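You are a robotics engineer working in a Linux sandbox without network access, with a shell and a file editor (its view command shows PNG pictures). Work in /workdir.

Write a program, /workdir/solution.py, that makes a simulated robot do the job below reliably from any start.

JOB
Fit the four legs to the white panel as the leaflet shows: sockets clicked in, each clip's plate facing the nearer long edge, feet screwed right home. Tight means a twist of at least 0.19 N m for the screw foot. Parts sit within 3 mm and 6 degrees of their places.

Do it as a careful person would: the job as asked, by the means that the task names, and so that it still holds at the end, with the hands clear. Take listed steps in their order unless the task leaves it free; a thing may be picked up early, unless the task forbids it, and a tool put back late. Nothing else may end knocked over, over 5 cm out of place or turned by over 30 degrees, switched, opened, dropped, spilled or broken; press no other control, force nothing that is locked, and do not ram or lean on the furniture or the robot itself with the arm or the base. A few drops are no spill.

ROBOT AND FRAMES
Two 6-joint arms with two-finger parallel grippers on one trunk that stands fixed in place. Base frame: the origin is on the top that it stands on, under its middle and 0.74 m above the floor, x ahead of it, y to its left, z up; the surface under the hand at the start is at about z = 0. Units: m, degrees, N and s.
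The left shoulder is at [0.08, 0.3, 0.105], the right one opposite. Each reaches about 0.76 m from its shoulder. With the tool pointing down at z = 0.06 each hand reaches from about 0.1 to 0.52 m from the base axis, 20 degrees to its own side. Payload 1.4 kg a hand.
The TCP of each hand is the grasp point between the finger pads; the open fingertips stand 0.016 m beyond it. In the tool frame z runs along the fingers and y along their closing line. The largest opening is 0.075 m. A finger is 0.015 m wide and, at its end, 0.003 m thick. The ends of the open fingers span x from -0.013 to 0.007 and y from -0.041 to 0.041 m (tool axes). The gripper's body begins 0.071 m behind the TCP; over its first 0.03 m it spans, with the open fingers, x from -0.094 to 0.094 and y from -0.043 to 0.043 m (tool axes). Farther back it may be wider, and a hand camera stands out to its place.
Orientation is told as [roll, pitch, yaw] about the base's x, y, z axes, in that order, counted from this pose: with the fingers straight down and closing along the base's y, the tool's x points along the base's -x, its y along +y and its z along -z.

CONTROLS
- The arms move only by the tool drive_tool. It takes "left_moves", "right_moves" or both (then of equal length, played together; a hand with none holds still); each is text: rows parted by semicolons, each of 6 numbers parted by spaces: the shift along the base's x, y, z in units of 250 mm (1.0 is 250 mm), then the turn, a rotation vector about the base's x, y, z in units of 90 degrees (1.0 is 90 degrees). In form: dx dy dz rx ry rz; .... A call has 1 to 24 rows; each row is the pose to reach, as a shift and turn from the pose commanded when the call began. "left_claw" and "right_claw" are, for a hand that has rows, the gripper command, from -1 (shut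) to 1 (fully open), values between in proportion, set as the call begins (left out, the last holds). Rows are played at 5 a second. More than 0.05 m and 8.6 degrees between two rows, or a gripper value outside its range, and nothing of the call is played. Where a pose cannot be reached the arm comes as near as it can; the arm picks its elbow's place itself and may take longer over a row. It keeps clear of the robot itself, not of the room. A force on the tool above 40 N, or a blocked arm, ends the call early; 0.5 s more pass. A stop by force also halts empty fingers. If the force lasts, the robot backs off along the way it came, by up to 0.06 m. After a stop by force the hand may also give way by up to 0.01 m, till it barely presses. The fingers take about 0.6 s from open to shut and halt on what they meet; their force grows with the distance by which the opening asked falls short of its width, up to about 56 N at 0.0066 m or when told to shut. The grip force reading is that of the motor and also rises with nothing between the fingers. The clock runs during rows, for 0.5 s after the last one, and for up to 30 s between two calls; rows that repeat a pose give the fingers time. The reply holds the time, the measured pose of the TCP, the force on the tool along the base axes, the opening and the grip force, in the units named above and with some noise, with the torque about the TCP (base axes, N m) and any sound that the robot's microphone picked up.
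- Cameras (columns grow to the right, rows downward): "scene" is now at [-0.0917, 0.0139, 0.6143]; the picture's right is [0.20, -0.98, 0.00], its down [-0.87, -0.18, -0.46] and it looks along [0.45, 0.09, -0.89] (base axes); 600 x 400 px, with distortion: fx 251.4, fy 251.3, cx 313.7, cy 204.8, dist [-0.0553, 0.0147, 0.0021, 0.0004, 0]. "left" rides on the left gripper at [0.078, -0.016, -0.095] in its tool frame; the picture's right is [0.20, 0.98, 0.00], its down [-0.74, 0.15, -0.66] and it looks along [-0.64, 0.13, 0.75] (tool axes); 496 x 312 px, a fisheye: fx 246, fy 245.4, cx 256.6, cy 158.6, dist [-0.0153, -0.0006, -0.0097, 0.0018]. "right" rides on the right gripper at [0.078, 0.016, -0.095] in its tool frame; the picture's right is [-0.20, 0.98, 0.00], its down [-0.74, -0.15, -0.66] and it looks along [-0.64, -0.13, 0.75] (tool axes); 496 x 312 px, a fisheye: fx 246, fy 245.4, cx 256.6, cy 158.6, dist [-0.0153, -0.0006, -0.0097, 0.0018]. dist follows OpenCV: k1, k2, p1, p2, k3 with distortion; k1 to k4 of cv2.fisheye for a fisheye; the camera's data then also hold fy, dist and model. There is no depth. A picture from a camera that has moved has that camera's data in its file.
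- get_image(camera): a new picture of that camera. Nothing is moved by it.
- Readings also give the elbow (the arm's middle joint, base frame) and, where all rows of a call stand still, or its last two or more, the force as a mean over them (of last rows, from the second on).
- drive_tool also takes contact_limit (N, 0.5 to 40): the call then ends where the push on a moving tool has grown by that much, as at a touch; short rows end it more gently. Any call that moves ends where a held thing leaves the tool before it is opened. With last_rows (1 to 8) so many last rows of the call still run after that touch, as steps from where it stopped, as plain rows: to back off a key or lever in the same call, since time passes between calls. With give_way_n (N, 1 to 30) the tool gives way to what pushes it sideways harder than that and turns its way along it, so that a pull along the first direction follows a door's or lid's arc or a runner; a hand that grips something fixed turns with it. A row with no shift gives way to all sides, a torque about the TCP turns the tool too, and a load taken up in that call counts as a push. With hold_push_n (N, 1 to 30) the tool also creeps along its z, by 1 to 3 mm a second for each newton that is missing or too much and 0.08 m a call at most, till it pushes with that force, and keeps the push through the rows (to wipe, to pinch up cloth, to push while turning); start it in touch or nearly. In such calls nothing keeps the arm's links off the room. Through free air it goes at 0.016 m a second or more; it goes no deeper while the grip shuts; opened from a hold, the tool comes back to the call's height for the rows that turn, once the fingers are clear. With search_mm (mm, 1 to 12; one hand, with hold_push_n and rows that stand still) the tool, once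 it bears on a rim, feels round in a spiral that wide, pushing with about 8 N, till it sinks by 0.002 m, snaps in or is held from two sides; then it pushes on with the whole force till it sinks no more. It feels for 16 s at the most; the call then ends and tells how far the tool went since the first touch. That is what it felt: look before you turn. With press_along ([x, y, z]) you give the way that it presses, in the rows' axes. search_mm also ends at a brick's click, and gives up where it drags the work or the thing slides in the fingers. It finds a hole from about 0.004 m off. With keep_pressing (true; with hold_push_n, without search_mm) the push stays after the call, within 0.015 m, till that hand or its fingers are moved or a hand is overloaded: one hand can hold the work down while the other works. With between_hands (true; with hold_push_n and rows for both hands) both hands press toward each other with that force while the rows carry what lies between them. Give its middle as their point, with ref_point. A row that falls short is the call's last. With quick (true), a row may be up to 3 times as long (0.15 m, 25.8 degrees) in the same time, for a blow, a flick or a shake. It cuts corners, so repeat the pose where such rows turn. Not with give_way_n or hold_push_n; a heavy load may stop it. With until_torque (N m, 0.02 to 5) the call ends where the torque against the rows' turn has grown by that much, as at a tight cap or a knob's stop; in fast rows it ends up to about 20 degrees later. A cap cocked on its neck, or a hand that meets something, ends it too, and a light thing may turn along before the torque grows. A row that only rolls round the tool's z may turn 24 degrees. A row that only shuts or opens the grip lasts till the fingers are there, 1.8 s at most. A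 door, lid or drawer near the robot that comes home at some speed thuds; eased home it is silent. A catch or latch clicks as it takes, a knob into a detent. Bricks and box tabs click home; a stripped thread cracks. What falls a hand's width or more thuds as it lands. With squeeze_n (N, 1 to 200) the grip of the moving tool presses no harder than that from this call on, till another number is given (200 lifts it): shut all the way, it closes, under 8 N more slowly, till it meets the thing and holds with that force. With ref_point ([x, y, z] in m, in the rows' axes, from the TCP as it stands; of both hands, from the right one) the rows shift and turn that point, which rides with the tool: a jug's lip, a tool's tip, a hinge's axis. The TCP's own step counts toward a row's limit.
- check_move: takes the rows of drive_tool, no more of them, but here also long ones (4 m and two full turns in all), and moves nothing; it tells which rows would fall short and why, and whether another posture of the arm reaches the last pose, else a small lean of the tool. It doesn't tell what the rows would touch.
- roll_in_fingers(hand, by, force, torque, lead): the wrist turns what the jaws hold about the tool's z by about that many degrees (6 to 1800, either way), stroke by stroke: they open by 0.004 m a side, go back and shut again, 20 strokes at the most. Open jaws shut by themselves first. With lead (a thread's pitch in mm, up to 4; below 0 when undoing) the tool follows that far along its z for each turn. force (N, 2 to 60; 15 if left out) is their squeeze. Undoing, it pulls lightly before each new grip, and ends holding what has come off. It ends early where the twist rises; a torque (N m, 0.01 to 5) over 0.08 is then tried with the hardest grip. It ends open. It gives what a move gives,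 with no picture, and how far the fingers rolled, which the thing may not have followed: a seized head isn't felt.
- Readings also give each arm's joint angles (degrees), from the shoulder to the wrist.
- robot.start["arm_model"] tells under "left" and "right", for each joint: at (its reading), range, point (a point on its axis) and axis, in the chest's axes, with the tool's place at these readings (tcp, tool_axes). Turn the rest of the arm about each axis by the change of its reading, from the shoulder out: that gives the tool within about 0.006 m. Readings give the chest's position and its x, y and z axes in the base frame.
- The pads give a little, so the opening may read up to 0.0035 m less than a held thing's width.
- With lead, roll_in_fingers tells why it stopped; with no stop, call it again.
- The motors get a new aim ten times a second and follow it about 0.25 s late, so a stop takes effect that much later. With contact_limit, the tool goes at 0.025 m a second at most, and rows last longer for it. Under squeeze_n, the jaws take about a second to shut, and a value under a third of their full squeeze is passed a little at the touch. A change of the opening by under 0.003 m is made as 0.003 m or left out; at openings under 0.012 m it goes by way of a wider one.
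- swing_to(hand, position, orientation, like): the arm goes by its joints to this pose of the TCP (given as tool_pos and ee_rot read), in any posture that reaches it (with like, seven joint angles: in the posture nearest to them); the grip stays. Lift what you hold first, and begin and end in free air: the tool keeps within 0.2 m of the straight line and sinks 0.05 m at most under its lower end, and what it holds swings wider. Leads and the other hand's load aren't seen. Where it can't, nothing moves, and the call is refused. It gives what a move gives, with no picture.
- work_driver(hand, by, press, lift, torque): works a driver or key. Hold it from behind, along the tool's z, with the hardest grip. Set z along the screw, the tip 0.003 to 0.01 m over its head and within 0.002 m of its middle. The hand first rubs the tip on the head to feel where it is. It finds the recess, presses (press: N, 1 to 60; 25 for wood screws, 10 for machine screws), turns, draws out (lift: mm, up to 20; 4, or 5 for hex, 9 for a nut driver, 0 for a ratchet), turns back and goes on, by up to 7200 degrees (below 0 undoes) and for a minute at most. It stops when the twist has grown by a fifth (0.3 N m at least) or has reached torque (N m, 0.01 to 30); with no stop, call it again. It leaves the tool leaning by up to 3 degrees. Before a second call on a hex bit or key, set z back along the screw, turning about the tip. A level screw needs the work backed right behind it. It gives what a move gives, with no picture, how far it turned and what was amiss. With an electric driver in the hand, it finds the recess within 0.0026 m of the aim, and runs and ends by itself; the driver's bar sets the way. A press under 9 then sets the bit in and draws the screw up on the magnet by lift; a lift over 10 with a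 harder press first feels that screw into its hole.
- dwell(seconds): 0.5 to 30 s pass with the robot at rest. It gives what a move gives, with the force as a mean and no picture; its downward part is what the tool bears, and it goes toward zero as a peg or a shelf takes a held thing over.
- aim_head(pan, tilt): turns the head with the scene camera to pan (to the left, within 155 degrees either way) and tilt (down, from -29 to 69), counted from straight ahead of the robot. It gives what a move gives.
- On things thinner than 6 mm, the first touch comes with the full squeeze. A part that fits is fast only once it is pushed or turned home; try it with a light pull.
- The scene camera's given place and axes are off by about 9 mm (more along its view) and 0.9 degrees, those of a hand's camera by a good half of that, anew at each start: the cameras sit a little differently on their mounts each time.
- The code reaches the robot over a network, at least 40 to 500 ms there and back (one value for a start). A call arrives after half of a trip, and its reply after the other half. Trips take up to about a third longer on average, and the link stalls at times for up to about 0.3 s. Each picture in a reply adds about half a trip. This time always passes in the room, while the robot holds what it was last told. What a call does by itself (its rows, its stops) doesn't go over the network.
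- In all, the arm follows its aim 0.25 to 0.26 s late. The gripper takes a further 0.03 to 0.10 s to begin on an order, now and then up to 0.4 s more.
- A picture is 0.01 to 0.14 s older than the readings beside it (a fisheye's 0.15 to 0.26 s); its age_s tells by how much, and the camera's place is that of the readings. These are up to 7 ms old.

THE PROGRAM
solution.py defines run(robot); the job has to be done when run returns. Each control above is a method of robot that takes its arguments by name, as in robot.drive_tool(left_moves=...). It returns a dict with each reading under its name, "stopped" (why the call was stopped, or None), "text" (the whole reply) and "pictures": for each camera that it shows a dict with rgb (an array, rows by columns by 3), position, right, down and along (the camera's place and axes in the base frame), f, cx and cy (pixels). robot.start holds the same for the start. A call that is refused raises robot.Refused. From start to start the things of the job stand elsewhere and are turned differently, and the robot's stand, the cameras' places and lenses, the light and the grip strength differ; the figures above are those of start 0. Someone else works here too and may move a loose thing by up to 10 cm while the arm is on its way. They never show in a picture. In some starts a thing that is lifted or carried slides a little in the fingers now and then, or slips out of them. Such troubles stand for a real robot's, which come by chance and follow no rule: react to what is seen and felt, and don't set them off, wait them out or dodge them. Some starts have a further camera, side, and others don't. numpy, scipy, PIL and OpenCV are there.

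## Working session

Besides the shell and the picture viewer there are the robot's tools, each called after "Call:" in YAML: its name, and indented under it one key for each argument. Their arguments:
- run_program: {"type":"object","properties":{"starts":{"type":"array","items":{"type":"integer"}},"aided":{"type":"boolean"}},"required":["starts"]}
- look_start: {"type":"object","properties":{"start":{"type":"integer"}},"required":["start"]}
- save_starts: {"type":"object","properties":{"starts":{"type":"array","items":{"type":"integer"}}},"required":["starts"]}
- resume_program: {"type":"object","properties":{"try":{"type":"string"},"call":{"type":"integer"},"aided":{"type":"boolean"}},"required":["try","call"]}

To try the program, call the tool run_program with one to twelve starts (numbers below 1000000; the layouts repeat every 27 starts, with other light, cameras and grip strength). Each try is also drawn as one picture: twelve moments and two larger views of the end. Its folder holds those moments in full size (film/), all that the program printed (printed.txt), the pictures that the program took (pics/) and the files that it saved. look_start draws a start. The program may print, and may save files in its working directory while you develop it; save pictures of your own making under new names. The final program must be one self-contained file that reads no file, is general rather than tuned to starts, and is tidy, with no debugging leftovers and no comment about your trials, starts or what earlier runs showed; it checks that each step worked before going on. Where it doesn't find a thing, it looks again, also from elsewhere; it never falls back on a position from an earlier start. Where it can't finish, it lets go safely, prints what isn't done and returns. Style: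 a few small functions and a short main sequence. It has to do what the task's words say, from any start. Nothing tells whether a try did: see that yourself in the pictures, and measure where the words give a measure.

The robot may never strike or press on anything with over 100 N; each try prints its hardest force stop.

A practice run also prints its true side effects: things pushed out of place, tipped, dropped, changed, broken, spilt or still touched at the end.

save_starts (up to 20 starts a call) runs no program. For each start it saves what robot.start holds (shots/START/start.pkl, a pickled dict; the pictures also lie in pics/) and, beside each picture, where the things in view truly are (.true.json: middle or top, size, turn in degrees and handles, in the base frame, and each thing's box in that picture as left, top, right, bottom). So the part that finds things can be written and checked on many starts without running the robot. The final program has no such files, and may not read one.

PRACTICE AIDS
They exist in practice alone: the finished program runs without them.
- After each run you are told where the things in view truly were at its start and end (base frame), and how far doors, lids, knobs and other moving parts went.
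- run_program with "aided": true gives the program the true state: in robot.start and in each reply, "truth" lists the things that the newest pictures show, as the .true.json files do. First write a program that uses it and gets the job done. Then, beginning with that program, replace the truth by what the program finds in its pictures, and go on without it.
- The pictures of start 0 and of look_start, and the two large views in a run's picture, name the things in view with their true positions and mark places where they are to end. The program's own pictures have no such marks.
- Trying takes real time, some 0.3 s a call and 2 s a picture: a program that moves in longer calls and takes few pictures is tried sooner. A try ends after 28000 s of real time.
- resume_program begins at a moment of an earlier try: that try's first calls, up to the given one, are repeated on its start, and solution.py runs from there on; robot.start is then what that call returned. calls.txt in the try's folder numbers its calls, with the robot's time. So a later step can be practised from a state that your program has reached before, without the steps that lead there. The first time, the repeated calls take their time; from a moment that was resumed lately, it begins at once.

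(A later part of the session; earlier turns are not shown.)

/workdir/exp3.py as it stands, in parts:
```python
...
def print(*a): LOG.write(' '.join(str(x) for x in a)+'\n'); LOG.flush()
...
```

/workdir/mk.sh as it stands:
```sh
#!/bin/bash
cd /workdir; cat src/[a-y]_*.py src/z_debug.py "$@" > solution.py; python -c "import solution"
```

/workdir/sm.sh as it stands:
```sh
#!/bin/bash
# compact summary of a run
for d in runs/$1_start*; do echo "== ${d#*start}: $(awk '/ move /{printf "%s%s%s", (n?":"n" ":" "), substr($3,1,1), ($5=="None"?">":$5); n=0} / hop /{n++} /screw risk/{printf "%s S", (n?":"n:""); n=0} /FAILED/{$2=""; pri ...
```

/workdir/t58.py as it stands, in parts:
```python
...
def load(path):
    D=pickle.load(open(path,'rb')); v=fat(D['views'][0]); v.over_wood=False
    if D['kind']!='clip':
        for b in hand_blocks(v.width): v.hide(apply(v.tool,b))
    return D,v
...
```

```bash
cd /workdir && cat > t94.py <<'EOF'
import glob,re,sys
for d in sorted(sum([glob.glob(f'runs/{r}_start*') for r in sys.argv[1:]],[])):
    hops=[]
    for l in open(d+'/log.txt'):
        w=l.split()
        if len(w)<3 or l[0]==' ': continue
        num=lambda s:[float(x) for x in re.findall(r'-?\d+\.?\d*',s)]
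        if w[1]=='move': kind,leg=w[2],w[4]; hops=[]; looks=[]
        if w[1]=='carry': carry=num(l.split('[')[1])
        if w[1]=='load': load=l
        if w[1]=='under': under=l
        if w[1]=='mouth':
            t=None
            if 'off' in load and kind!='socket' and 'off' in under: t=[a-b for a,b in zip(num(load.split('off')[1].split(']')[0]),num(under.split('off')[1].split(']')[0]))][:2]
            looks.append((num(l.split('[')[1])[:2],t))
        if w[1]=='hop':
            b=re.findall(r'\[([^\]]*)\]',l); hops.append((num(b[0]),num(b[1])))
            if 'True' in l and len(hops)>3: print(d[5:8],d[-3:],w[0],kind,leg,len(hops),'q',[int(x) for x in carry],'seen',[x[0] for x in looks],'err',[x[1] for x in looks],'in at',hops[-1][0],hops[-1][1][:2])
EOF
python t94.py 048 044 | cut -c1-280
```

```text
044 300 865 clip 1 10 q [8, 10, 83, 69, -2, -10] seen [[1.6, 0.7], [1.8, 0.9], [1.4, 1.7]] err [[1.0, 0.0], [1.0, 0.0], [-1.0, 0.0]] in at [1.2, 2.4] [-1.1, 2.6]
044 305 726 clip 2 6 q [60, 28, 57, 83, 11, 37] seen [[2.6, -1.2], [1.4, 0.5]] err [[0.0, -1.0], [0.0, 1.0]] in at [1.5, 0.0] [1.5, -0.5]
044 308 650 clip 2 5 q [65, 21, 67, 71, 20, 45] seen [[-1.1, 0.3], [0.5, 0.1]] err [[0.0, 1.0], [1.0, 0.0]] in at [0.9, -0.3] [1.0, 0.1]
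044 310 648 tube 3 11 q [43, -37, 129, 60, 50, 56] seen [[0.0, 0.0], [0.0, 0.0], [0.0, 0.0]] err [[-1.0, 0.0], [-1.0, 1.0], [-1.0, 1.0]] in at [-0.6, -1.5] [4.1, -2.3]
044 310 818 clip 3 13 q [13, -15, 106, 76, 2, 9] seen [[0.6, 0.2], [0.6, 0.5], [0.7, 1.1], [0.2, 0.8]] err [[0.0, 0.0], [0.0, 0.0], [0.0, 0.0], [0.0, 1.0]] in at [-0.6, 0.6] [-0.4, 0.5]
044 311 898 clip 2 19 q [64, 20, 69, 71, 16, 42] seen [[1.9, -1.1], [0.9, 0.8], [0.6, 0.6], [-0.1, 0.9], [0.7, 0.4]] err [[1.0, 1.0], [0.0, 1.0], [1.0, 0.0], [0.0, 0.0], [1.0, 1.0]] in at [1.5, -0.3] [1.2, -0.9]
044 311 998 clip 0 5 q [48, 33, 53, 64, 10, 18] seen [[2.7, -2.1], [0.9, 0.0]] err [[-2.0, 0.0], [-1.0, -2.0]] in at [0.9, 0.0] [0.8, -1.0]
044 315 539 tube 2 5 q [-42, -3, 96, 68, 3, 3] seen [[0.0, 0.9], [0.5, 0.2]] err [[0.0, 0.0], [-1.0, 0.0]] in at [0.3, -0.6] [0.9, -0.7]
048 325 650 tube 3 10 q [-14, -42, 122, 73, -21, -34] seen [[0.2, 1.1], [0.0, 0.0], [0.0, 0.0]] err [[2.0, 0.0], [2.0, 0.0], [1.0, 0.0]] in at [-1.5, 1.5] [0.4, 1.7]
048 336 493 socket 0 9 q [-18, 0, 118, 27, 16, 19] seen [[0.5, 1.0], [0.3, 1.0], [0.3, 0.5]] err [None, None, None] in at [0.0, -0.3] [4.5, -0.8]
048 336 956 clip 1 15 q [8, 10, 83, 69, 1, 0] seen [[1.2, 1.2], [0.6, 1.5], [0.2, 1.4], [0.3, 1.1]] err [[-1.0, 0.0], [0.0, -1.0], [1.0, -1.0], [0.0, 0.0]] in at [-0.6, 1.2] [-3.0, 1.0]
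048 343 879 clip 0 12 q [56, 39, 51, 48, 18, 20] seen [[2.2, 0.5], [1.6, 1.1], [1.1, 1.4]] err [[-3.0, 0.0], [-4.0, -1.0], [-3.0, -1.0]] in at [0.6, 0.6] [0.2, -0.0]
048 344 964 clip 0 9 q [-43, 25, 63, 73, -28, -54] seen [[2.5, 0.1], [2.9, -1.0], [3.1, 0.5]] err [[1.0, 0.0], [1.0, 0.0], [1.0, 0.0]] in at [3.0, 0.9] [2.9, 0.5]
048 345 533 socket 0 11 q [-24, -2, 122, 29, 25, 30] seen [[0.9, 0.3], [0.6, 0.7], [0.9, 0.4]] err [None, None, None] in at [0.6, -0.9] [5.6, -2.2]
048 345 918 clip 2 4 q [-52, -8, 100, 77, -16, -46] seen [[1.8, 0.9]] err [[-1.0, -1.0]] in at [1.5, 0.9] [1.7, 0.8]
048 347 729 clip 2 6 q [62, 24, 65, 78, 22, 48] seen [[1.7, -1.0], [2.9, -0.7]] err [[-1.0, 0.0], [1.0, 0.0]] in at [3.0, -2.1] [2.6, -4.6]
048 348 710 clip 3 4 q [-27, -19, 109, 69, -3, -13] seen [[1.2, -0.6]] err [[0.0, -1.0]] in at [0.6, -0.3] [0.1, -0.9]
048 349 800 clip 2 14 q [62, 20, 70, 72, 15, 41] seen [[0.7, -0.3], [-0.3, 0.0], [0.2, -0.0], [-0.0, -0.3]] err [[0.0, 0.0], [0.0, 1.0], [0.0, 0.0], [1.0, 1.0]] in at [0.0, -1.5] [-0.1, -1.8]
```

```bash
cd /workdir && ./mk.sh && python -c "import solution"
```

```text
(no output)
```

Call:
run_program:
  starts: [351,353,358,363,367,368,371,372,374,375,376,377]
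  aided: true

```text
start 351: the program ran to its end; ended at 2696 s after 2048 calls; force stops 0; side effects: none; picture: runs/055_start351/film.png
truly, at the start (base frame, m): leg tube middle [0.125, 0.189, 0.048], turned -131.0 degrees; plinth clip middle [0.259, -0.095, 0.035], turned -90.0 degrees; leg tube middle [0.393, 0.677, 0.048], turned 156.0 degrees; plinth clip middle [0.262, -0.171, 0.035], turned -80.0 degrees; leg tube middle [0.189, 0.696, 0.048], turned 146.0 degrees; plinth clip middle [0.259, -0.245, 0.035], turned -90.0 degrees; leg tube middle [0.482, 0.544, 0.048], turned 68.0 degrees; plinth clip middle [0.287, -0.333, 0.038], turned 174.0 degrees; leg socket middle [0.293, 0.329, 0.02], turned -53.0 degrees; screw foot middle [0.409, -0.085, 0.02], turned 80.0 degrees; screw foot middle [0.209, -0.016, 0.019], turned 143.0 degrees; leg socket middle [0.357, 0.473, 0.034], turned 44.0 degrees; screw foot middle [0.435, -0.28, 0.019], turned 100.0 degrees; leg socket middle [0.265, 0.62, 0.034], turned -90.0 degrees; screw foot middle [0.369, -0.441, 0.019], turned -101.0 degrees; leaflet middle [0.641, 0.038, 0.133], turned -105.0 degrees
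truly, at the end (base frame, m): leg tube middle [0.265, 0.25, 0.07], turned -90.0 degrees; plinth clip middle [0.259, 0.25, 0.055], turned -91.0 degrees; leg tube middle [0.405, 0.05, 0.07], turned 128.0 degrees; plinth clip middle [0.259, 0.05, 0.055], turned -91.0 degrees; leg tube middle [0.265, 0.05, 0.07], turned 43.0 degrees; plinth clip middle [0.412, 0.25, 0.055], turned 90.0 degrees; leg tube middle [0.405, 0.25, 0.07], turned 85.0 degrees; plinth clip middle [0.411, 0.05, 0.055], turned 90.0 degrees; leg socket middle [0.405, 0.05, 0.026], turned -177.0 degrees; screw foot middle [0.405, 0.25, 0.114], turned 165.0 degrees; leg socket middle [0.405, 0.25, 0.026], turned 80.0 degrees; screw foot middle [0.265, 0.25, 0.114], turned -104.0 degrees; leg socket middle [0.265, 0.25, 0.026], turned -6.0 degrees; screw foot middle [0.405, 0.05, 0.114], turned -157.0 degrees; leg socket middle [0.265, 0.05, 0.026], turned 151.0 degrees; screw foot middle [0.265, 0.05, 0.114], turned -3.0 degrees
All four legs are fitted.

start 353: the program ran to its end; ended at 1424 s after 1350 calls; force stops 0; side effects: none; picture: runs/055_start353/film.png
truly, at the start (base frame, m): leg tube middle [0.428, 0.298, 0.048], turned 135.0 degrees; plinth clip middle [0.282, -0.154, 0.039], turned -47.0 degrees; leg tube middle [0.265, 0.266, 0.048], turned -169.0 degrees; plinth clip middle [0.259, -0.22, 0.035], turned -90.0 degrees; leg tube middle [0.339, 0.628, 0.048], turned 139.0 degrees; plinth clip middle [0.259, -0.295, 0.035], turned -90.0 degrees; leg tube middle [0.417, 0.519, 0.048], turned -153.0 degrees; plinth clip middle [0.243, -0.367, 0.038], turned 66.0 degrees; leg socket middle [0.194, 0.376, 0.02], turned -50.0 degrees; screw foot middle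 [0.099, 0.07, 0.019], turned 176.0 degrees; leg socket middle [0.157, 0.47, 0.02], turned 157.0 degrees; screw foot middle [0.183, -0.448, 0.019], turned -111.0 degrees; leg socket middle [0.265, 0.495, 0.034], turned -90.0 degrees; screw foot middle [0.375, -0.436, 0.019], turned -88.0 degrees; leg socket middle [0.264, 0.662, 0.02], turned 140.0 degrees; screw foot middle [0.418, -0.3, 0.019], turned -53.0 degrees
truly, at the end (base frame, m): leg tube middle [0.405, 0.201, 0.071], turned 122.0 degrees; plinth clip middle [0.259, -0.002, 0.055], turned -82.0 degrees; leg tube middle [0.405, 0.0, 0.071], turned 149.0 degrees; plinth clip middle [0.411, 0.201, 0.055], turned 96.0 degrees; leg tube middle [0.265, -0.001, 0.071], turned 37.0 degrees; plinth clip middle [0.411, 0.0, 0.055], turned 97.0 degrees; leg tube middle [0.266, 0.2, 0.071], turned 144.0 degrees; plinth clip middle [0.194, -0.136, 0.009], turned -179.0 degrees; leg socket middle [0.265, 0.0, 0.026], turned -174.0 degrees; screw foot middle [0.099, 0.07, 0.019], turned 176.0 degrees; leg socket middle [0.405, 0.2, 0.026], turned 64.0 degrees; screw foot middle [0.183, -0.448, 0.019], turned -111.0 degrees; leg socket middle [0.265, 0.2, 0.027], turned -174.0 degrees; screw foot middle [0.375, -0.436, 0.019], turned -88.0 degrees; leg socket middle [0.405, 0.0, 0.026], turned -3.0 degrees; screw foot middle [0.418, -0.3, 0.019], turned -53.0 degrees
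Not finished: no clip can be got to its place.
Leg 1 lacks: foot, screwing home
Leg 2 lacks: foot, screwing home
Leg 3 lacks: foot, screwing home
Leg 4 lacks: clip, foot, screwing home

start 358: the program ran to its end; ended at 2933 s after 2035 calls; force stops 0; side effects: none; picture: runs/055_start358/film.png
truly, at the start (base frame, m): leg tube middle [0.49, 0.425, 0.048], turned 150.0 degrees; plinth clip middle [0.269, -0.014, 0.038], turned 85.0 degrees; leg tube middle [0.18, 0.437, 0.048], turned -167.0 degrees; plinth clip middle [0.259, -0.07, 0.035], turned -90.0 degrees; leg tube middle [0.112, 0.444, 0.048], turned 41.0 degrees; plinth clip middle [0.249, -0.186, 0.035], turned -88.0 degrees; leg tube middle [0.51, 0.512, 0.048], turned -174.0 degrees; plinth clip middle [0.336, -0.228, 0.035], turned 7.0 degrees; leg socket middle [0.265, 0.495, 0.034], turned -90.0 degrees; screw foot middle [0.412, -0.124, 0.02], turned 54.0 degrees; leg socket middle [0.206, 0.593, 0.022], turned -14.0 degrees; screw foot middle [0.448, 0.068, 0.019], turned -31.0 degrees; leg socket middle [0.172, 0.688, 0.02], turned 102.0 degrees; screw foot middle [0.44, -0.284, 0.019], turned 31.0 degrees; leg socket middle [0.233, 0.815, 0.02], turned -116.0 degrees; screw foot middle [0.115, 0.068, 0.019], turned 149.0 degrees
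truly, at the end (base frame, m): leg tube middle [0.405, 0.35, 0.07], turned -163.0 degrees; plinth clip middle [0.411, 0.35, 0.055], turned 89.0 degrees; leg tube middle [0.265, 0.15, 0.071], turned 111.0 degrees; plinth clip middle [0.259, 0.35, 0.055], turned -91.0 degrees; leg tube middle [0.265, 0.35, 0.07], turned -26.0 degrees; plinth clip middle [0.259, 0.15, 0.055], turned -91.0 degrees; leg tube middle [0.405, 0.15, 0.07], turned 141.0 degrees; plinth clip middle [0.411, 0.15, 0.055], turned 87.0 degrees; leg socket middle [0.265, 0.35, 0.026], turned -127.0 degrees; screw foot middle [0.405, 0.15, 0.114], turned 86.0 degrees; leg socket middle [0.405, 0.15, 0.026], turned 126.0 degrees; screw foot middle [0.405, 0.35, 0.114], turned 78.0 degrees; leg socket middle [0.265, 0.15, 0.026], turned -26.0 degrees; screw foot middle [0.265, 0.35, 0.114], turned -139.0 degrees; leg socket middle [0.405, 0.35, 0.026], turned 171.0 degrees; screw foot middle [0.265, 0.15, 0.114], turned -162.0 degrees
All four legs are fitted.

start 363: the program ran to its end; ended at 2319 s after 1701 calls; force stops 0; side effects: none; picture: runs/055_start363/film.png
truly, at the start (base frame, m): leg tube middle [0.449, 0.416, 0.048], turned -33.0 degrees; plinth clip middle [0.259, 0.005, 0.035], turned -90.0 degrees; plinth clip middle [0.286, -0.074, 0.039], turned -51.0 degrees; leg tube middle [0.201, 0.629, 0.048], turned 20.0 degrees; plinth clip middle [0.365, -0.084, 0.035], turned 99.0 degrees; leg tube middle [0.014, 0.474, 0.048], turned -21.0 degrees; plinth clip middle [0.259, -0.22, 0.035], turned -90.0 degrees; leg socket middle [0.265, 0.495, 0.034], turned -90.0 degrees; screw foot middle [0.142, 0.07, 0.019], turned 170.0 degrees; leg socket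 middle [0.414, 0.542, 0.022], turned 130.0 degrees; screw foot middle [0.437, 0.036, 0.019], turned 38.0 degrees; leg socket middle [0.265, 0.645, 0.034], turned -90.0 degrees; screw foot middle [0.172, -0.235, 0.019], turned -4.0 degrees; leg socket middle [0.363, 0.727, 0.034], turned 23.0 degrees; screw foot middle [0.402, -0.272, 0.02], turned 138.0 degrees; leaflet middle [0.608, 0.209, 0.133], turned -84.0 degrees
truly, at the end (base frame, m): leg tube middle [0.405, 0.35, 0.07], turned 15.0 degrees; plinth clip middle [0.259, 0.35, 0.055], turned -92.0 degrees; leg tube middle [0.265, 0.35, 0.07], turned 18.0 degrees; plinth clip middle [0.259, 0.15, 0.055], turned -90.0 degrees; leg tube middle [0.265, 0.15, 0.07], turned -49.0 degrees; plinth clip middle [0.412, 0.35, 0.055], turned 89.0 degrees; leg tube middle [0.405, 0.15, 0.071], turned -116.0 degrees; plinth clip middle [0.412, 0.15, 0.055], turned 92.0 degrees; leg socket middle [0.265, 0.35, 0.026], turned -132.0 degrees; screw foot middle [0.405, 0.15, 0.114], turned -105.0 degrees; leg socket middle [0.405, 0.15, 0.026], turned 64.0 degrees; screw foot middle [0.405, 0.35, 0.114], turned 135.0 degrees; leg socket middle [0.265, 0.15, 0.026], turned -178.0 degrees; screw foot middle [0.265, 0.35, 0.114], turned -164.0 degrees; leg socket middle [0.405, 0.35, 0.026], turned -29.0 degrees; screw foot middle [0.265, 0.15, 0.114], turned -121.0 degrees
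All four legs are fitted.

start 367: the program ran to its end; ended at 2431 s after 1859 calls; force stops 0; side effects: none; picture: runs/055_start367/film.png
truly, at the start (base frame, m): leg tube middle [0.042, 0.571, 0.048], turned -125.0 degrees; plinth clip middle [0.259, -0.095, 0.035], turned -90.0 degrees; leg tube middle [0.554, 0.44, 0.048], turned -113.0 degrees; plinth clip middle [0.287, -0.161, 0.038], turned 104.0 degrees; leg tube middle [0.452, 0.695, 0.048], turned -72.0 degrees; plinth clip middle [0.242, -0.243, 0.038], turned 0.0 degrees; leg tube middle [0.324, 0.715, 0.048], turned 35.0 degrees; plinth clip middle [0.309, -0.319, 0.035], turned -29.0 degrees; leg socket middle [0.191, 0.433, 0.02], turned 76.0 degrees; screw foot middle [0.408, -0.033, 0.019], turned -177.0 degrees; leg socket middle [0.265, 0.47, 0.034], turned -90.0 degrees; screw foot middle [0.206, -0.351, 0.02], turned 104.0 degrees; leg socket middle [0.157, 0.541, 0.02], turned 79.0 degrees; screw foot middle [0.159, -0.067, 0.019], turned -99.0 degrees; leg socket middle [0.225, 0.706, 0.02], turned 170.0 degrees; screw foot middle [0.301, -0.43, 0.019], turned 15.0 degrees
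truly, at the end (base frame, m): leg tube middle [0.265, 0.05, 0.071], turned 135.0 degrees; plinth clip middle [0.259, 0.25, 0.055], turned -93.0 degrees; leg tube middle [0.405, 0.05, 0.07], turned 172.0 degrees; plinth clip middle [0.411, 0.05, 0.055], turned 88.0 degrees; leg tube middle [0.265, 0.25, 0.07], turned -77.0 degrees; plinth clip middle [0.412, 0.25, 0.055], turned 88.0 degrees; leg tube middle [0.405, 0.25, 0.071], turned 12.0 degrees; plinth clip middle [0.259, 0.05, 0.055], turned -88.0 degrees; leg socket middle [0.405, 0.05, 0.026], turned -47.0 degrees; screw foot middle [0.405, 0.25, 0.114], turned -90.0 degrees; leg socket middle [0.265, 0.25, 0.026], turned -141.0 degrees; screw foot middle [0.265, 0.25, 0.114], turned -98.0 degrees; leg socket middle [0.265, 0.05, 0.026], turned -49.0 degrees; screw foot middle [0.265, 0.05, 0.114], turned -26.0 degrees; leg socket middle [0.405, 0.25, 0.026], turned 90.0 degrees; screw foot middle [0.405, 0.05, 0.114], turned 63.0 degrees
All four legs are fitted.

start 368: the program ran to its end; ended at 2508 s after 1823 calls; force stops 0; side effects: none; picture: runs/055_start368/film.png
truly, at the start (base frame, m): leg tube middle [0.476, 0.363, 0.048], turned 44.0 degrees; plinth clip middle [0.259, -0.145, 0.035], turned -90.0 degrees; leg tube middle [0.073, 0.506, 0.048], turned -152.0 degrees; plinth clip middle [0.262, -0.221, 0.035], turned -88.0 degrees; leg tube middle [0.514, 0.519, 0.048], turned -113.0 degrees; plinth clip middle [0.261, -0.294, 0.035], turned -93.0 degrees; leg tube middle [0.411, 0.464, 0.048], turned 156.0 degrees; plinth clip middle [0.259, -0.37, 0.035], turned -90.0 degrees; leg socket middle [0.196, 0.331, 0.02], turned 39.0 degrees; screw foot middle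 [0.43, -0.176, 0.019], turned 26.0 degrees; leg socket middle [0.205, 0.417, 0.022], turned -118.0 degrees; screw foot middle [0.424, -0.34, 0.019], turned 76.0 degrees; leg socket middle [0.265, 0.495, 0.034], turned -90.0 degrees; screw foot middle [0.148, -0.085, 0.019], turned 98.0 degrees; leg socket middle [0.311, 0.64, 0.02], turned 67.0 degrees; screw foot middle [0.154, -0.248, 0.019], turned -148.0 degrees
truly, at the end (base frame, m): leg tube middle [0.265, 0.0, 0.07], turned 32.0 degrees; plinth clip middle [0.259, 0.2, 0.055], turned -91.0 degrees; leg tube middle [0.265, 0.2, 0.07], turned 116.0 degrees; plinth clip middle [0.259, 0.0, 0.055], turned -92.0 degrees; leg tube middle [0.405, 0.0, 0.07], turned -164.0 degrees; plinth clip middle [0.412, 0.2, 0.055], turned 90.0 degrees; leg tube middle [0.405, 0.2, 0.07], turned 151.0 degrees; plinth clip middle [0.411, 0.0, 0.055], turned 90.0 degrees; leg socket middle [0.405, 0.0, 0.026], turned -91.0 degrees; screw foot middle [0.265, 0.0, 0.114], turned 115.0 degrees; leg socket middle [0.265, 0.0, 0.026], turned 82.0 degrees; screw foot middle [0.405, 0.0, 0.114], turned 137.0 degrees; leg socket middle [0.265, 0.2, 0.026], turned -179.0 degrees; screw foot middle [0.405, 0.2, 0.114], turned -168.0 degrees; leg socket middle [0.405, 0.2, 0.026], turned -14.0 degrees; screw foot middle [0.265, 0.2, 0.114], turned 20.0 degrees
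All four legs are fitted.

start 371: the program ran to its end; ended at 2971 s after 1979 calls; force stops 0; side effects: none; picture: runs/055_start371/film.png
truly, at the start (base frame, m): leg tube middle [0.216, 0.331, 0.048], turned -8.0 degrees; plinth clip middle [0.259, -0.095, 0.035], turned -90.0 degrees; leg tube middle [0.411, 0.411, 0.048], turned 6.0 degrees; plinth clip middle [0.259, -0.17, 0.035], turned -90.0 degrees; leg tube middle [0.335, 0.713, 0.048], turned 110.0 degrees; plinth clip middle [0.259, -0.245, 0.035], turned -90.0 degrees; leg tube middle [0.411, 0.645, 0.048], turned -113.0 degrees; plinth clip middle [0.321, -0.307, 0.035], turned 180.0 degrees; leg socket middle [0.307, 0.351, 0.033], turned 130.0 degrees; screw foot middle [0.371, -0.016, 0.019], turned 99.0 degrees; leg socket middle [0.171, 0.469, 0.02], turned -106.0 degrees; screw foot middle [0.223, -0.388, 0.019], turned -67.0 degrees; leg socket middle [0.17, 0.579, 0.02], turned 116.0 degrees; screw foot middle [0.429, -0.342, 0.019], turned 52.0 degrees; leg socket middle [0.232, 0.682, 0.021], turned -176.0 degrees; screw foot middle [0.151, -0.107, 0.019], turned -12.0 degrees
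truly, at the end (base frame, m): leg tube middle [0.265, 0.25, 0.07], turned -43.0 degrees; plinth clip middle [0.259, 0.25, 0.055], turned -91.0 degrees; leg tube middle [0.265, 0.05, 0.07], turned -48.0 degrees; plinth clip middle [0.259, 0.05, 0.055], turned -91.0 degrees; leg tube middle [0.405, 0.25, 0.07], turned 20.0 degrees; plinth clip middle [0.411, 0.25, 0.055], turned 88.0 degrees; leg tube middle [0.405, 0.05, 0.07], turned -116.0 degrees; plinth clip middle [0.411, 0.05, 0.055], turned 88.0 degrees; leg socket middle [0.265, 0.25, 0.026], turned 133.0 degrees; screw foot middle [0.265, 0.25, 0.114], turned 34.0 degrees; leg socket middle [0.405, 0.25, 0.026], turned 140.0 degrees; screw foot middle [0.405, 0.25, 0.114], turned 104.0 degrees; leg socket middle [0.265, 0.05, 0.026], turned -20.0 degrees; screw foot middle [0.405, 0.05, 0.114], turned 178.0 degrees; leg socket middle [0.405, 0.05, 0.026], turned 22.0 degrees; screw foot middle [0.265, 0.05, 0.114], turned 36.0 degrees
All four legs are fitted.

start 372: the program crashed; ended at 4015 s after 3601 calls; force stops 0; side effects: legs foot2 is still touched; picture: runs/055_start372/film.png
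truly, at the start (base frame, m): leg tube middle [0.419, 0.579, 0.048], turned -65.0 degrees; plinth clip middle [0.209, -0.045, 0.035], turned -90.0 degrees; leg tube middle [0.112, 0.397, 0.048], turned 84.0 degrees; plinth clip middle [0.244, -0.116, 0.038], turned -149.0 degrees; leg tube middle [0.277, 0.727, 0.048], turned -31.0 degrees; plinth clip middle [0.209, -0.195, 0.035], turned -90.0 degrees; leg tube middle [0.217, 0.763, 0.048], turned 122.0 degrees; plinth clip middle [0.291, -0.268, 0.035], turned 66.0 degrees; leg socket middle [0.364, 0.412, 0.022], turned 80.0 degrees; screw foot middle [0.19, 0.032, 0.019], turned -75.0 degrees; leg socket middle [0.215, 0.52, 0.034], turned -90.0 degrees; screw foot middle [0.377, -0.244, 0.019], turned 61.0 degrees; leg socket middle [0.215, 0.595, 0.034], turned -90.0 degrees; leg socket middle [0.151, 0.675, 0.021], turned 60.0 degrees; screw foot middle [0.104, 0.005, 0.019], turned -105.0 degrees; leaflet middle [0.584, 0.287, 0.133], turned -73.0 degrees
truly, at the end (base frame, m): leg tube middle [0.355, 0.3, 0.07], turned -22.0 degrees; plinth clip middle [0.209, 0.299, 0.055], turned -84.0 degrees; leg tube middle [0.215, 0.3, 0.071], turned 19.0 degrees; plinth clip middle [0.209, 0.1, 0.055], turned -91.0 degrees; leg tube middle [0.354, 0.1, 0.07], turned 179.0 degrees; plinth clip middle [0.361, 0.3, 0.055], turned 88.0 degrees; leg tube middle [0.215, 0.1, 0.071], turned -10.0 degrees; plinth clip middle [0.361, 0.101, 0.055], turned 101.0 degrees; leg socket middle [0.355, 0.1, 0.026], turned -18.0 degrees; screw foot middle [0.354, 0.101, 0.123], turned -158.0 degrees; leg socket middle [0.215, 0.1, 0.026], turned 142.0 degrees; screw foot middle [0.215, 0.1, 0.114], turned 99.0 degrees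; leg socket middle [0.355, 0.3, 0.026], turned -163.0 degrees; screw foot middle [0.368, 0.091, 0.162], turned -137.0 degrees; leg socket middle [0.215, 0.3, 0.026], turned -77.0 degrees; screw foot middle [0.355, 0.3, 0.114], turned 59.0 degrees
Traceback (most recent call last):
  File "solution.py", line 1629, in run
    build_legs(bench)
    ~~~~~~~~~~^^^^^^^
  File "solution.py", line 1606, in build_legs
    attempt(bench, add_part, kind)
    ~~~~~~~^^^^^^^^^^^^^^^^^^^^^^^
  File "solution.py", line 1596, in attempt
    return step(bench, *what)
  File "solution.py", line 1400, in add_part
    return fit(bench, arm, leg)
  File "solution.py", line 1378, in fit
    tool = feel_in(bench, arm, leg, seat) @ inv(arm.held.pose)
           ~~~~~~~^^^^^^^^^^^^^^^^^^^^^^^
  File "solution.py", line 1347, in feel_in
    went, landed = hop(arm, shift(*spot) @ mouth, hover), held_end(arm) - place(mouth)
                   ~~~^^^^^^^^^^^^^^^^^^^^^^^^^^^^^^^^^^
  File "solution.py", line 1332, in hop
    return arm.slide_to(shift(z=-0.01) @ tool, 0.003)
           ~~~~~~~~~~~~^^^^^^^^^^^^^^^^^^^^^^^^^^^^^^
  File "solution.py", line 323, in slide_to
    stepped = self.step_to(pose)
  File "solution.py", line 315, in step_to
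    return self.follow([self.aim + way * (abs(error) + np.maximum(0, 0.6 * FRICTION - way * (self.aim - self.joints)))])
           ~~~~~~~~~~~^^^^^^^^^^^^^^^^^^^^^^^^^^^^^^^^^^^^^^^^^^^^^^^^^^^^^^^^^^^^^^^^^^^^^^^^^^^^^^^^^^^^^^^^^^^^^^^^^^
  File "solution.py", line 308, in follow
    return all(self.drive(aims[first:first + 24]) for first in range(0, len(aims), 24))
  File "solution.py", line 308, in <genexpr>
    return all(self.drive(aims[first:first + 24]) for first in range(0, len(aims), 24))
               ~~~~~~~~~~^^^^^^^^^^^^^^^^^^^^^^^^
  File "solution.py", line 278, in drive
    reply = self.read(self.robot.drive_tool(**options))
                      ~~~~~~~~~~~~~~~~~~~~~^^^^^^^^^^^
  File "solution.py", line 1655, in f
    if s.calls > 3600: raise RuntimeError('too many calls')
                       ^^^^^^^^^^^^^^^^^^^^^^^^^^^^^^^^^^^^
RuntimeError: too many calls

start 374: the program ran to its end; ended at 2365 s after 1984 calls; force stops 0; side effects: none; picture: runs/055_start374/film.png
truly, at the start (base frame, m): leg tube middle [0.459, 0.35, 0.048], turned 72.0 degrees; plinth clip middle [0.259, -0.095, 0.035], turned -90.0 degrees; leg tube middle [0.301, 0.341, 0.048], turned -77.0 degrees; plinth clip middle [0.232, -0.161, 0.036], turned 14.0 degrees; leg tube middle [0.179, 0.303, 0.048], turned -105.0 degrees; plinth clip middle [0.259, -0.245, 0.035], turned -90.0 degrees; leg tube middle [0.499, 0.52, 0.048], turned -35.0 degrees; plinth clip middle [0.259, -0.32, 0.035], turned -90.0 degrees; screw foot middle [0.553, -0.151, 0.019], turned 28.0 degrees; leg socket middle [0.16, 0.502, 0.02], turned 137.0 degrees; screw foot middle [0.192, -0.021, 0.019], turned -1.0 degrees; leg socket middle [0.171, 0.592, 0.02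], turned 105.0 degrees; screw foot middle [0.234, -0.402, 0.019], turned 141.0 degrees; leg socket middle [0.209, 0.688, 0.02], turned 83.0 degrees; screw foot middle [0.06, -0.122, 0.019], turned -77.0 degrees; leaflet middle [0.603, 0.223, 0.133], turned -90.0 degrees
truly, at the end (base frame, m): leg tube middle [0.405, 0.25, 0.07], turned 58.0 degrees; plinth clip middle [0.258, 0.25, 0.055], turned -93.0 degrees; leg tube middle [0.265, 0.05, 0.071], turned -86.0 degrees; plinth clip middle [0.411, 0.25, 0.055], turned 87.0 degrees; leg tube middle [0.265, 0.249, 0.071], turned -103.0 degrees; plinth clip middle [0.258, 0.05, 0.055], turned -91.0 degrees; leg tube middle [0.405, 0.05, 0.07], turned 106.0 degrees; plinth clip middle [0.411, 0.05, 0.055], turned 89.0 degrees; leg socket middle [0.405, 0.05, 0.026], turned 19.0 degrees; screw foot middle [0.405, 0.05, 0.114], turned -102.0 degrees; leg socket middle [0.405, 0.25, 0.026], turned 57.0 degrees; screw foot middle [0.265, 0.05, 0.114], turned 89.0 degrees; leg socket middle [0.265, 0.25, 0.026], turned 36.0 degrees; screw foot middle [0.264, 0.249, 0.115], turned 13.0 degrees; leg socket middle [0.265, 0.05, 0.026], turned -57.0 degrees; screw foot middle [0.405, 0.25, 0.114], turned 50.0 degrees
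All four legs are fitted.

start 375: the program ran to its end; ended at 2572 s after 1728 calls; force stops 0; side effects: none; picture: runs/055_start375/film.png
truly, at the start (base frame, m): leg tube middle [0.527, 0.322, 0.048], turned 89.0 degrees; plinth clip middle [0.26, -0.147, 0.035], turned -95.0 degrees; leg tube middle [0.121, 0.159, 0.048], turned 11.0 degrees; plinth clip middle [0.259, -0.22, 0.035], turned -90.0 degrees; leg tube middle [0.181, 0.652, 0.048], turned -176.0 degrees; plinth clip middle [0.328, -0.259, 0.035], turned -177.0 degrees; leg tube middle [0.087, 0.516, 0.048], turned 100.0 degrees; plinth clip middle [0.283, -0.395, 0.037], turned 177.0 degrees; leg socket middle [0.166, 0.332, 0.02], turned -84.0 degrees; screw foot middle [0.138, 0.026, 0.019], turned -53.0 degrees; leg socket middle [0.165, 0.451, 0.02], turned 168.0 degrees; screw foot middle [0.427, -0.068, 0.019], turned 48.0 degrees; leg socket middle [0.265, 0.495, 0.034], turned -90.0 degrees; screw foot middle [0.286, -0.468, 0.019], turned -158.0 degrees; leg socket middle [0.415, 0.516, 0.022], turned 101.0 degrees; screw foot middle [0.413, -0.386, 0.02], turned 91.0 degrees
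truly, at the end (base frame, m): leg tube middle [0.265, 0.2, 0.071], turned 107.0 degrees; plinth clip middle [0.258, 0.2, 0.055], turned -89.0 degrees; leg tube middle [0.405, 0.0, 0.071], turned 60.0 degrees; plinth clip middle [0.259, 0.0, 0.055], turned -91.0 degrees; leg tube middle [0.405, 0.2, 0.07], turned 110.0 degrees; plinth clip middle [0.411, 0.0, 0.055], turned 90.0 degrees; leg tube middle [0.265, 0.0, 0.07], turned -8.0 degrees; plinth clip middle [0.411, 0.2, 0.055], turned 90.0 degrees; leg socket middle [0.265, 0.0, 0.026], turned -134.0 degrees; screw foot middle [0.405, 0.2, 0.114], turned 22.0 degrees; leg socket middle [0.405, 0.2, 0.026], turned 62.0 degrees; screw foot middle [0.265, 0.2, 0.114], turned 125.0 degrees; leg socket middle [0.265, 0.2, 0.026], turned -171.0 degrees; screw foot middle [0.405, 0.0, 0.114], turned -18.0 degrees; leg socket middle [0.405, 0.0, 0.026], turned 72.0 degrees; screw foot middle [0.265, 0.0, 0.114], turned -167.0 degrees
All four legs are fitted.

start 376: the program ran to its end; ended at 2133 s after 1835 calls; force stops 0; side effects: none; picture: runs/055_start376/film.png
truly, at the start (base frame, m): leg tube middle [0.544, 0.535, 0.048], turned -147.0 degrees; plinth clip middle [0.259, -0.095, 0.035], turned -90.0 degrees; leg tube middle [0.112, 0.2, 0.048], turned -71.0 degrees; plinth clip middle [0.259, -0.17, 0.035], turned -90.0 degrees; leg tube middle [0.511, 0.375, 0.048], turned -62.0 degrees; plinth clip middle [0.315, -0.241, 0.035], turned 80.0 degrees; leg tube middle [0.393, 0.316, 0.048], turned -99.0 degrees; plinth clip middle [0.257, -0.319, 0.035], turned -84.0 degrees; leg socket middle [0.19, 0.386, 0.02], turned 109.0 degrees; screw foot middle [0.408, -0.059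, 0.02], turned 168.0 degrees; leg socket middle [0.159, 0.48, 0.02], turned 63.0 degrees; screw foot middle [0.422, -0.211, 0.019], turned -161.0 degrees; leg socket middle [0.198, 0.598, 0.02], turned 61.0 degrees; screw foot middle [0.118, -0.053, 0.019], turned -53.0 degrees; leg socket middle [0.237, 0.695, 0.02], turned 53.0 degrees; screw foot middle [0.155, -0.218, 0.019], turned 169.0 degrees
truly, at the end (base frame, m): leg tube middle [0.405, 0.05, 0.07], turned 163.0 degrees; plinth clip middle [0.259, 0.25, 0.055], turned -91.0 degrees; leg tube middle [0.265, 0.25, 0.07], turned -5.0 degrees; plinth clip middle [0.259, 0.05, 0.055], turned -90.0 degrees; leg tube middle [0.405, 0.25, 0.07], turned -27.0 degrees; plinth clip middle [0.411, 0.05, 0.055], turned 88.0 degrees; leg tube middle [0.265, 0.05, 0.07], turned -111.0 degrees; plinth clip middle [0.411, 0.25, 0.055], turned 89.0 degrees; leg socket middle [0.405, 0.05, 0.026], turned -3.0 degrees; screw foot middle [0.405, 0.05, 0.114], turned 167.0 degrees; leg socket middle [0.265, 0.05, 0.026], turned -68.0 degrees; screw foot middle [0.265, 0.05, 0.114], turned -65.0 degrees; leg socket middle [0.265, 0.25, 0.026], turned -22.0 degrees; screw foot middle [0.405, 0.25, 0.114], turned 103.0 degrees; leg socket middle [0.405, 0.25, 0.026], turned -66.0 degrees; screw foot middle [0.265, 0.25, 0.114], turned -24.0 degrees
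All four legs are fitted.

start 377: the program ran to its end; ended at 2902 s after 2008 calls; force stops 1, the hardest at 40 N; side effects: none; picture: runs/055_start377/film.png
truly, at the start (base frame, m): leg tube middle [0.086, 0.595, 0.048], turned -95.0 degrees; plinth clip middle [0.259, -0.095, 0.035], turned -90.0 degrees; leg tube middle [0.092, 0.501, 0.048], turned 54.0 degrees; plinth clip middle [0.318, -0.167, 0.035], turned -49.0 degrees; leg tube middle [0.419, 0.534, 0.048], turned 33.0 degrees; plinth clip middle [0.259, -0.245, 0.035], turned -90.0 degrees; leg tube middle [0.46, 0.624, 0.048], turned 11.0 degrees; plinth clip middle [0.264, -0.335, 0.038], turned 45.0 degrees; leg socket middle [0.238, 0.328, 0.02], turned 84.0 degrees; screw foot middle [0.125, 0.085, 0.019], turned 126.0 degrees; leg socket middle [0.167, 0.473, 0.02], turned -155.0 degrees; screw foot middle [0.288, -0.019, 0.019], turned 79.0 degrees; leg socket middle [0.265, 0.545, 0.034], turned -90.0 degrees; screw foot middle [0.414, -0.277, 0.02], turned 90.0 degrees; leg socket middle [0.265, 0.62, 0.034], turned -90.0 degrees; screw foot middle [0.368, -0.426, 0.019], turned -122.0 degrees
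truly, at the end (base frame, m): leg tube middle [0.265, 0.05, 0.07], turned 154.0 degrees; plinth clip middle [0.259, 0.25, 0.055], turned -93.0 degrees; leg tube middle [0.405, 0.25, 0.07], turned -28.0 degrees; plinth clip middle [0.259, 0.05, 0.055], turned -90.0 degrees; leg tube middle [0.264, 0.25, 0.07], turned 13.0 degrees; plinth clip middle [0.411, 0.25, 0.055], turned 90.0 degrees; leg tube middle [0.405, 0.05, 0.07], turned -49.0 degrees; plinth clip middle [0.411, 0.05, 0.055], turned 89.0 degrees; leg socket middle [0.405, 0.05, 0.026], turned -58.0 degrees; screw foot middle [0.405, 0.25, 0.114], turned -165.0 degrees; leg socket middle [0.405, 0.25, 0.026], turned 146.0 degrees; screw foot middle [0.264, 0.25, 0.114], turned 128.0 degrees; leg socket middle [0.265, 0.25, 0.026], turned -159.0 degrees; screw foot middle [0.405, 0.05, 0.114], turned 151.0 degrees; leg socket middle [0.265, 0.05, 0.026], turned 156.0 degrees; screw foot middle [0.265, 0.05, 0.114], turned -23.0 degrees
All four legs are fitted.
```

```bash
cd /workdir; cp -r src src_055; ls src; wc -l src/*.py; ./sm.sh 055 | cut -c1-220 | head -120
```

```text
a_geom.py
b_view.py
c_arm.py
d_room.py
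e_cal.py
f_parts.py
g_grasp.py
h_survey.py
i_bench.py
j_plan.py
k_carry.py
l_fit.py
m_screw.py
y_main.py
z_debug.py
  118 src/a_geom.py
   76 src/b_view.py
  169 src/c_arm.py
  112 src/d_room.py
  152 src/e_cal.py
  160 src/f_parts.py
   93 src/g_grasp.py
   92 src/h_survey.py
   88 src/i_bench.py
   62 src/j_plan.py
  155 src/k_carry.py
  127 src/l_fit.py
  165 src/m_screw.py
   66 src/y_main.py
   61 src/z_debug.py
 1696 total
== 351:  s3:1 s2:1 s1:1 s0 [320  the fingers met something at a socket] s0 [429  the fingers met something at a socket] s0 [529  the fingers met something at a socket] s0:1 t2:1 t1:1 t0:1 t3:1 c3:1 c2:1 c> c1:1 c> c0:1 f
== 353:  s3:1 s1:1 s2:1 s0 !366:2 t1:1 t2:1 t3:1 t0:1 c2:1 c0:1 c> c1:1 c> c3 [869  a clip is no longer where it was] c3 [974  the fingers met something at a clip] [1059  no clip can be got to its place] [1155  no clip c
== 358:  s3:1 s2:1 s1:1 s0:1 t1:1 t0:1 t2:1 t3:2 c1:2 c0:1 c2 [770  no clip can be got to its place]:2 c3 [910  a clip sticks on the way to its place]:1 c3:2 f1:1 S f2:1 S f0:1 S f> f3:1 S
== 363:  s3:1 s2:1 s1:1 s0:1 t2:1 t1:1 t0:1 t3:1 c3:1 c1:1 c2:1 c> c0:1 f1:1 S f0:1 S f2:1 S f> f3:1 S
== 367:  s3:1 s2:1 s1:1 s0:1 t2:1 t1:1 t0:1 t3:1 c3:1 c2:3 c0 [735  the fingers missed a clip] c0:1 c> c1:1 f2:1 S f1:1 S f0:1 S f> f3:1 S
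== 368:  s3:1 s1:1 s2:1 s0:1 t1:1 t2:2 t3:1 t0:1 c2:1 c3:1 c> c1:1 c> c0:2 f1:1 S f2:1 S f0:1 S f> f3:1 S
== 371:  s3:1 s2:1 s1:1 s0:1 t2:1 t1:1 t0:1 t3:1 c3:1 c2:1 c> c1:1 c> c0:1 f2:1 S f0:1 S f> f1:1 S f3 [1662  a foot cannot be grasped] f3:1 S
== 372:  s2:1 s1:1 s3:1 s0:13 t1:1 t0:1 t2:1 t3:1 c2:6 c3:3 c0 [986  a clip is no longer where it was] c0:6 c> c1:1 f2:1 S f1:1 S f0 [1825  a foot has not stayed in its place]:1 f> f0 [2245  a foot does not go into its p
== 374:  s3:1 s2:1 s1:1 s0:1 t2:2 t1:1 t0:1 t3:1 c3:1 c1:1 c2:9 c> c0:1 f2:1 S f0:1 S [1327  a foot does not come tight] S f1:1 S f> f3:1 S
== 375:  s3:1 s1:1 s2:1 s0:1 t1:1 t2:1 t3:1 t0:1 c2:3 c3:1 c0:1 c> c1:1 f2:1 S f1:1 S f0:1 S f3:1 S
== 376:  s3:1 s2:1 s1:1 s0:1 t2:1 t1:1 t0:1 t3:1 c3:1 c2:5 c0:1 c> c1:1 f2:1 S f1:1 S f0:1 S f> f3:1 S
== 377:  s3:1 s2:1 s1:1 s0:1 t2:1 t1:1 t0 [516  no tube can be got to its place]:1 t3:1 c2:1 c3:1 c> c1:3 c0:16 f2:1 S f1:1 S f0:1 S f3:1 S
```

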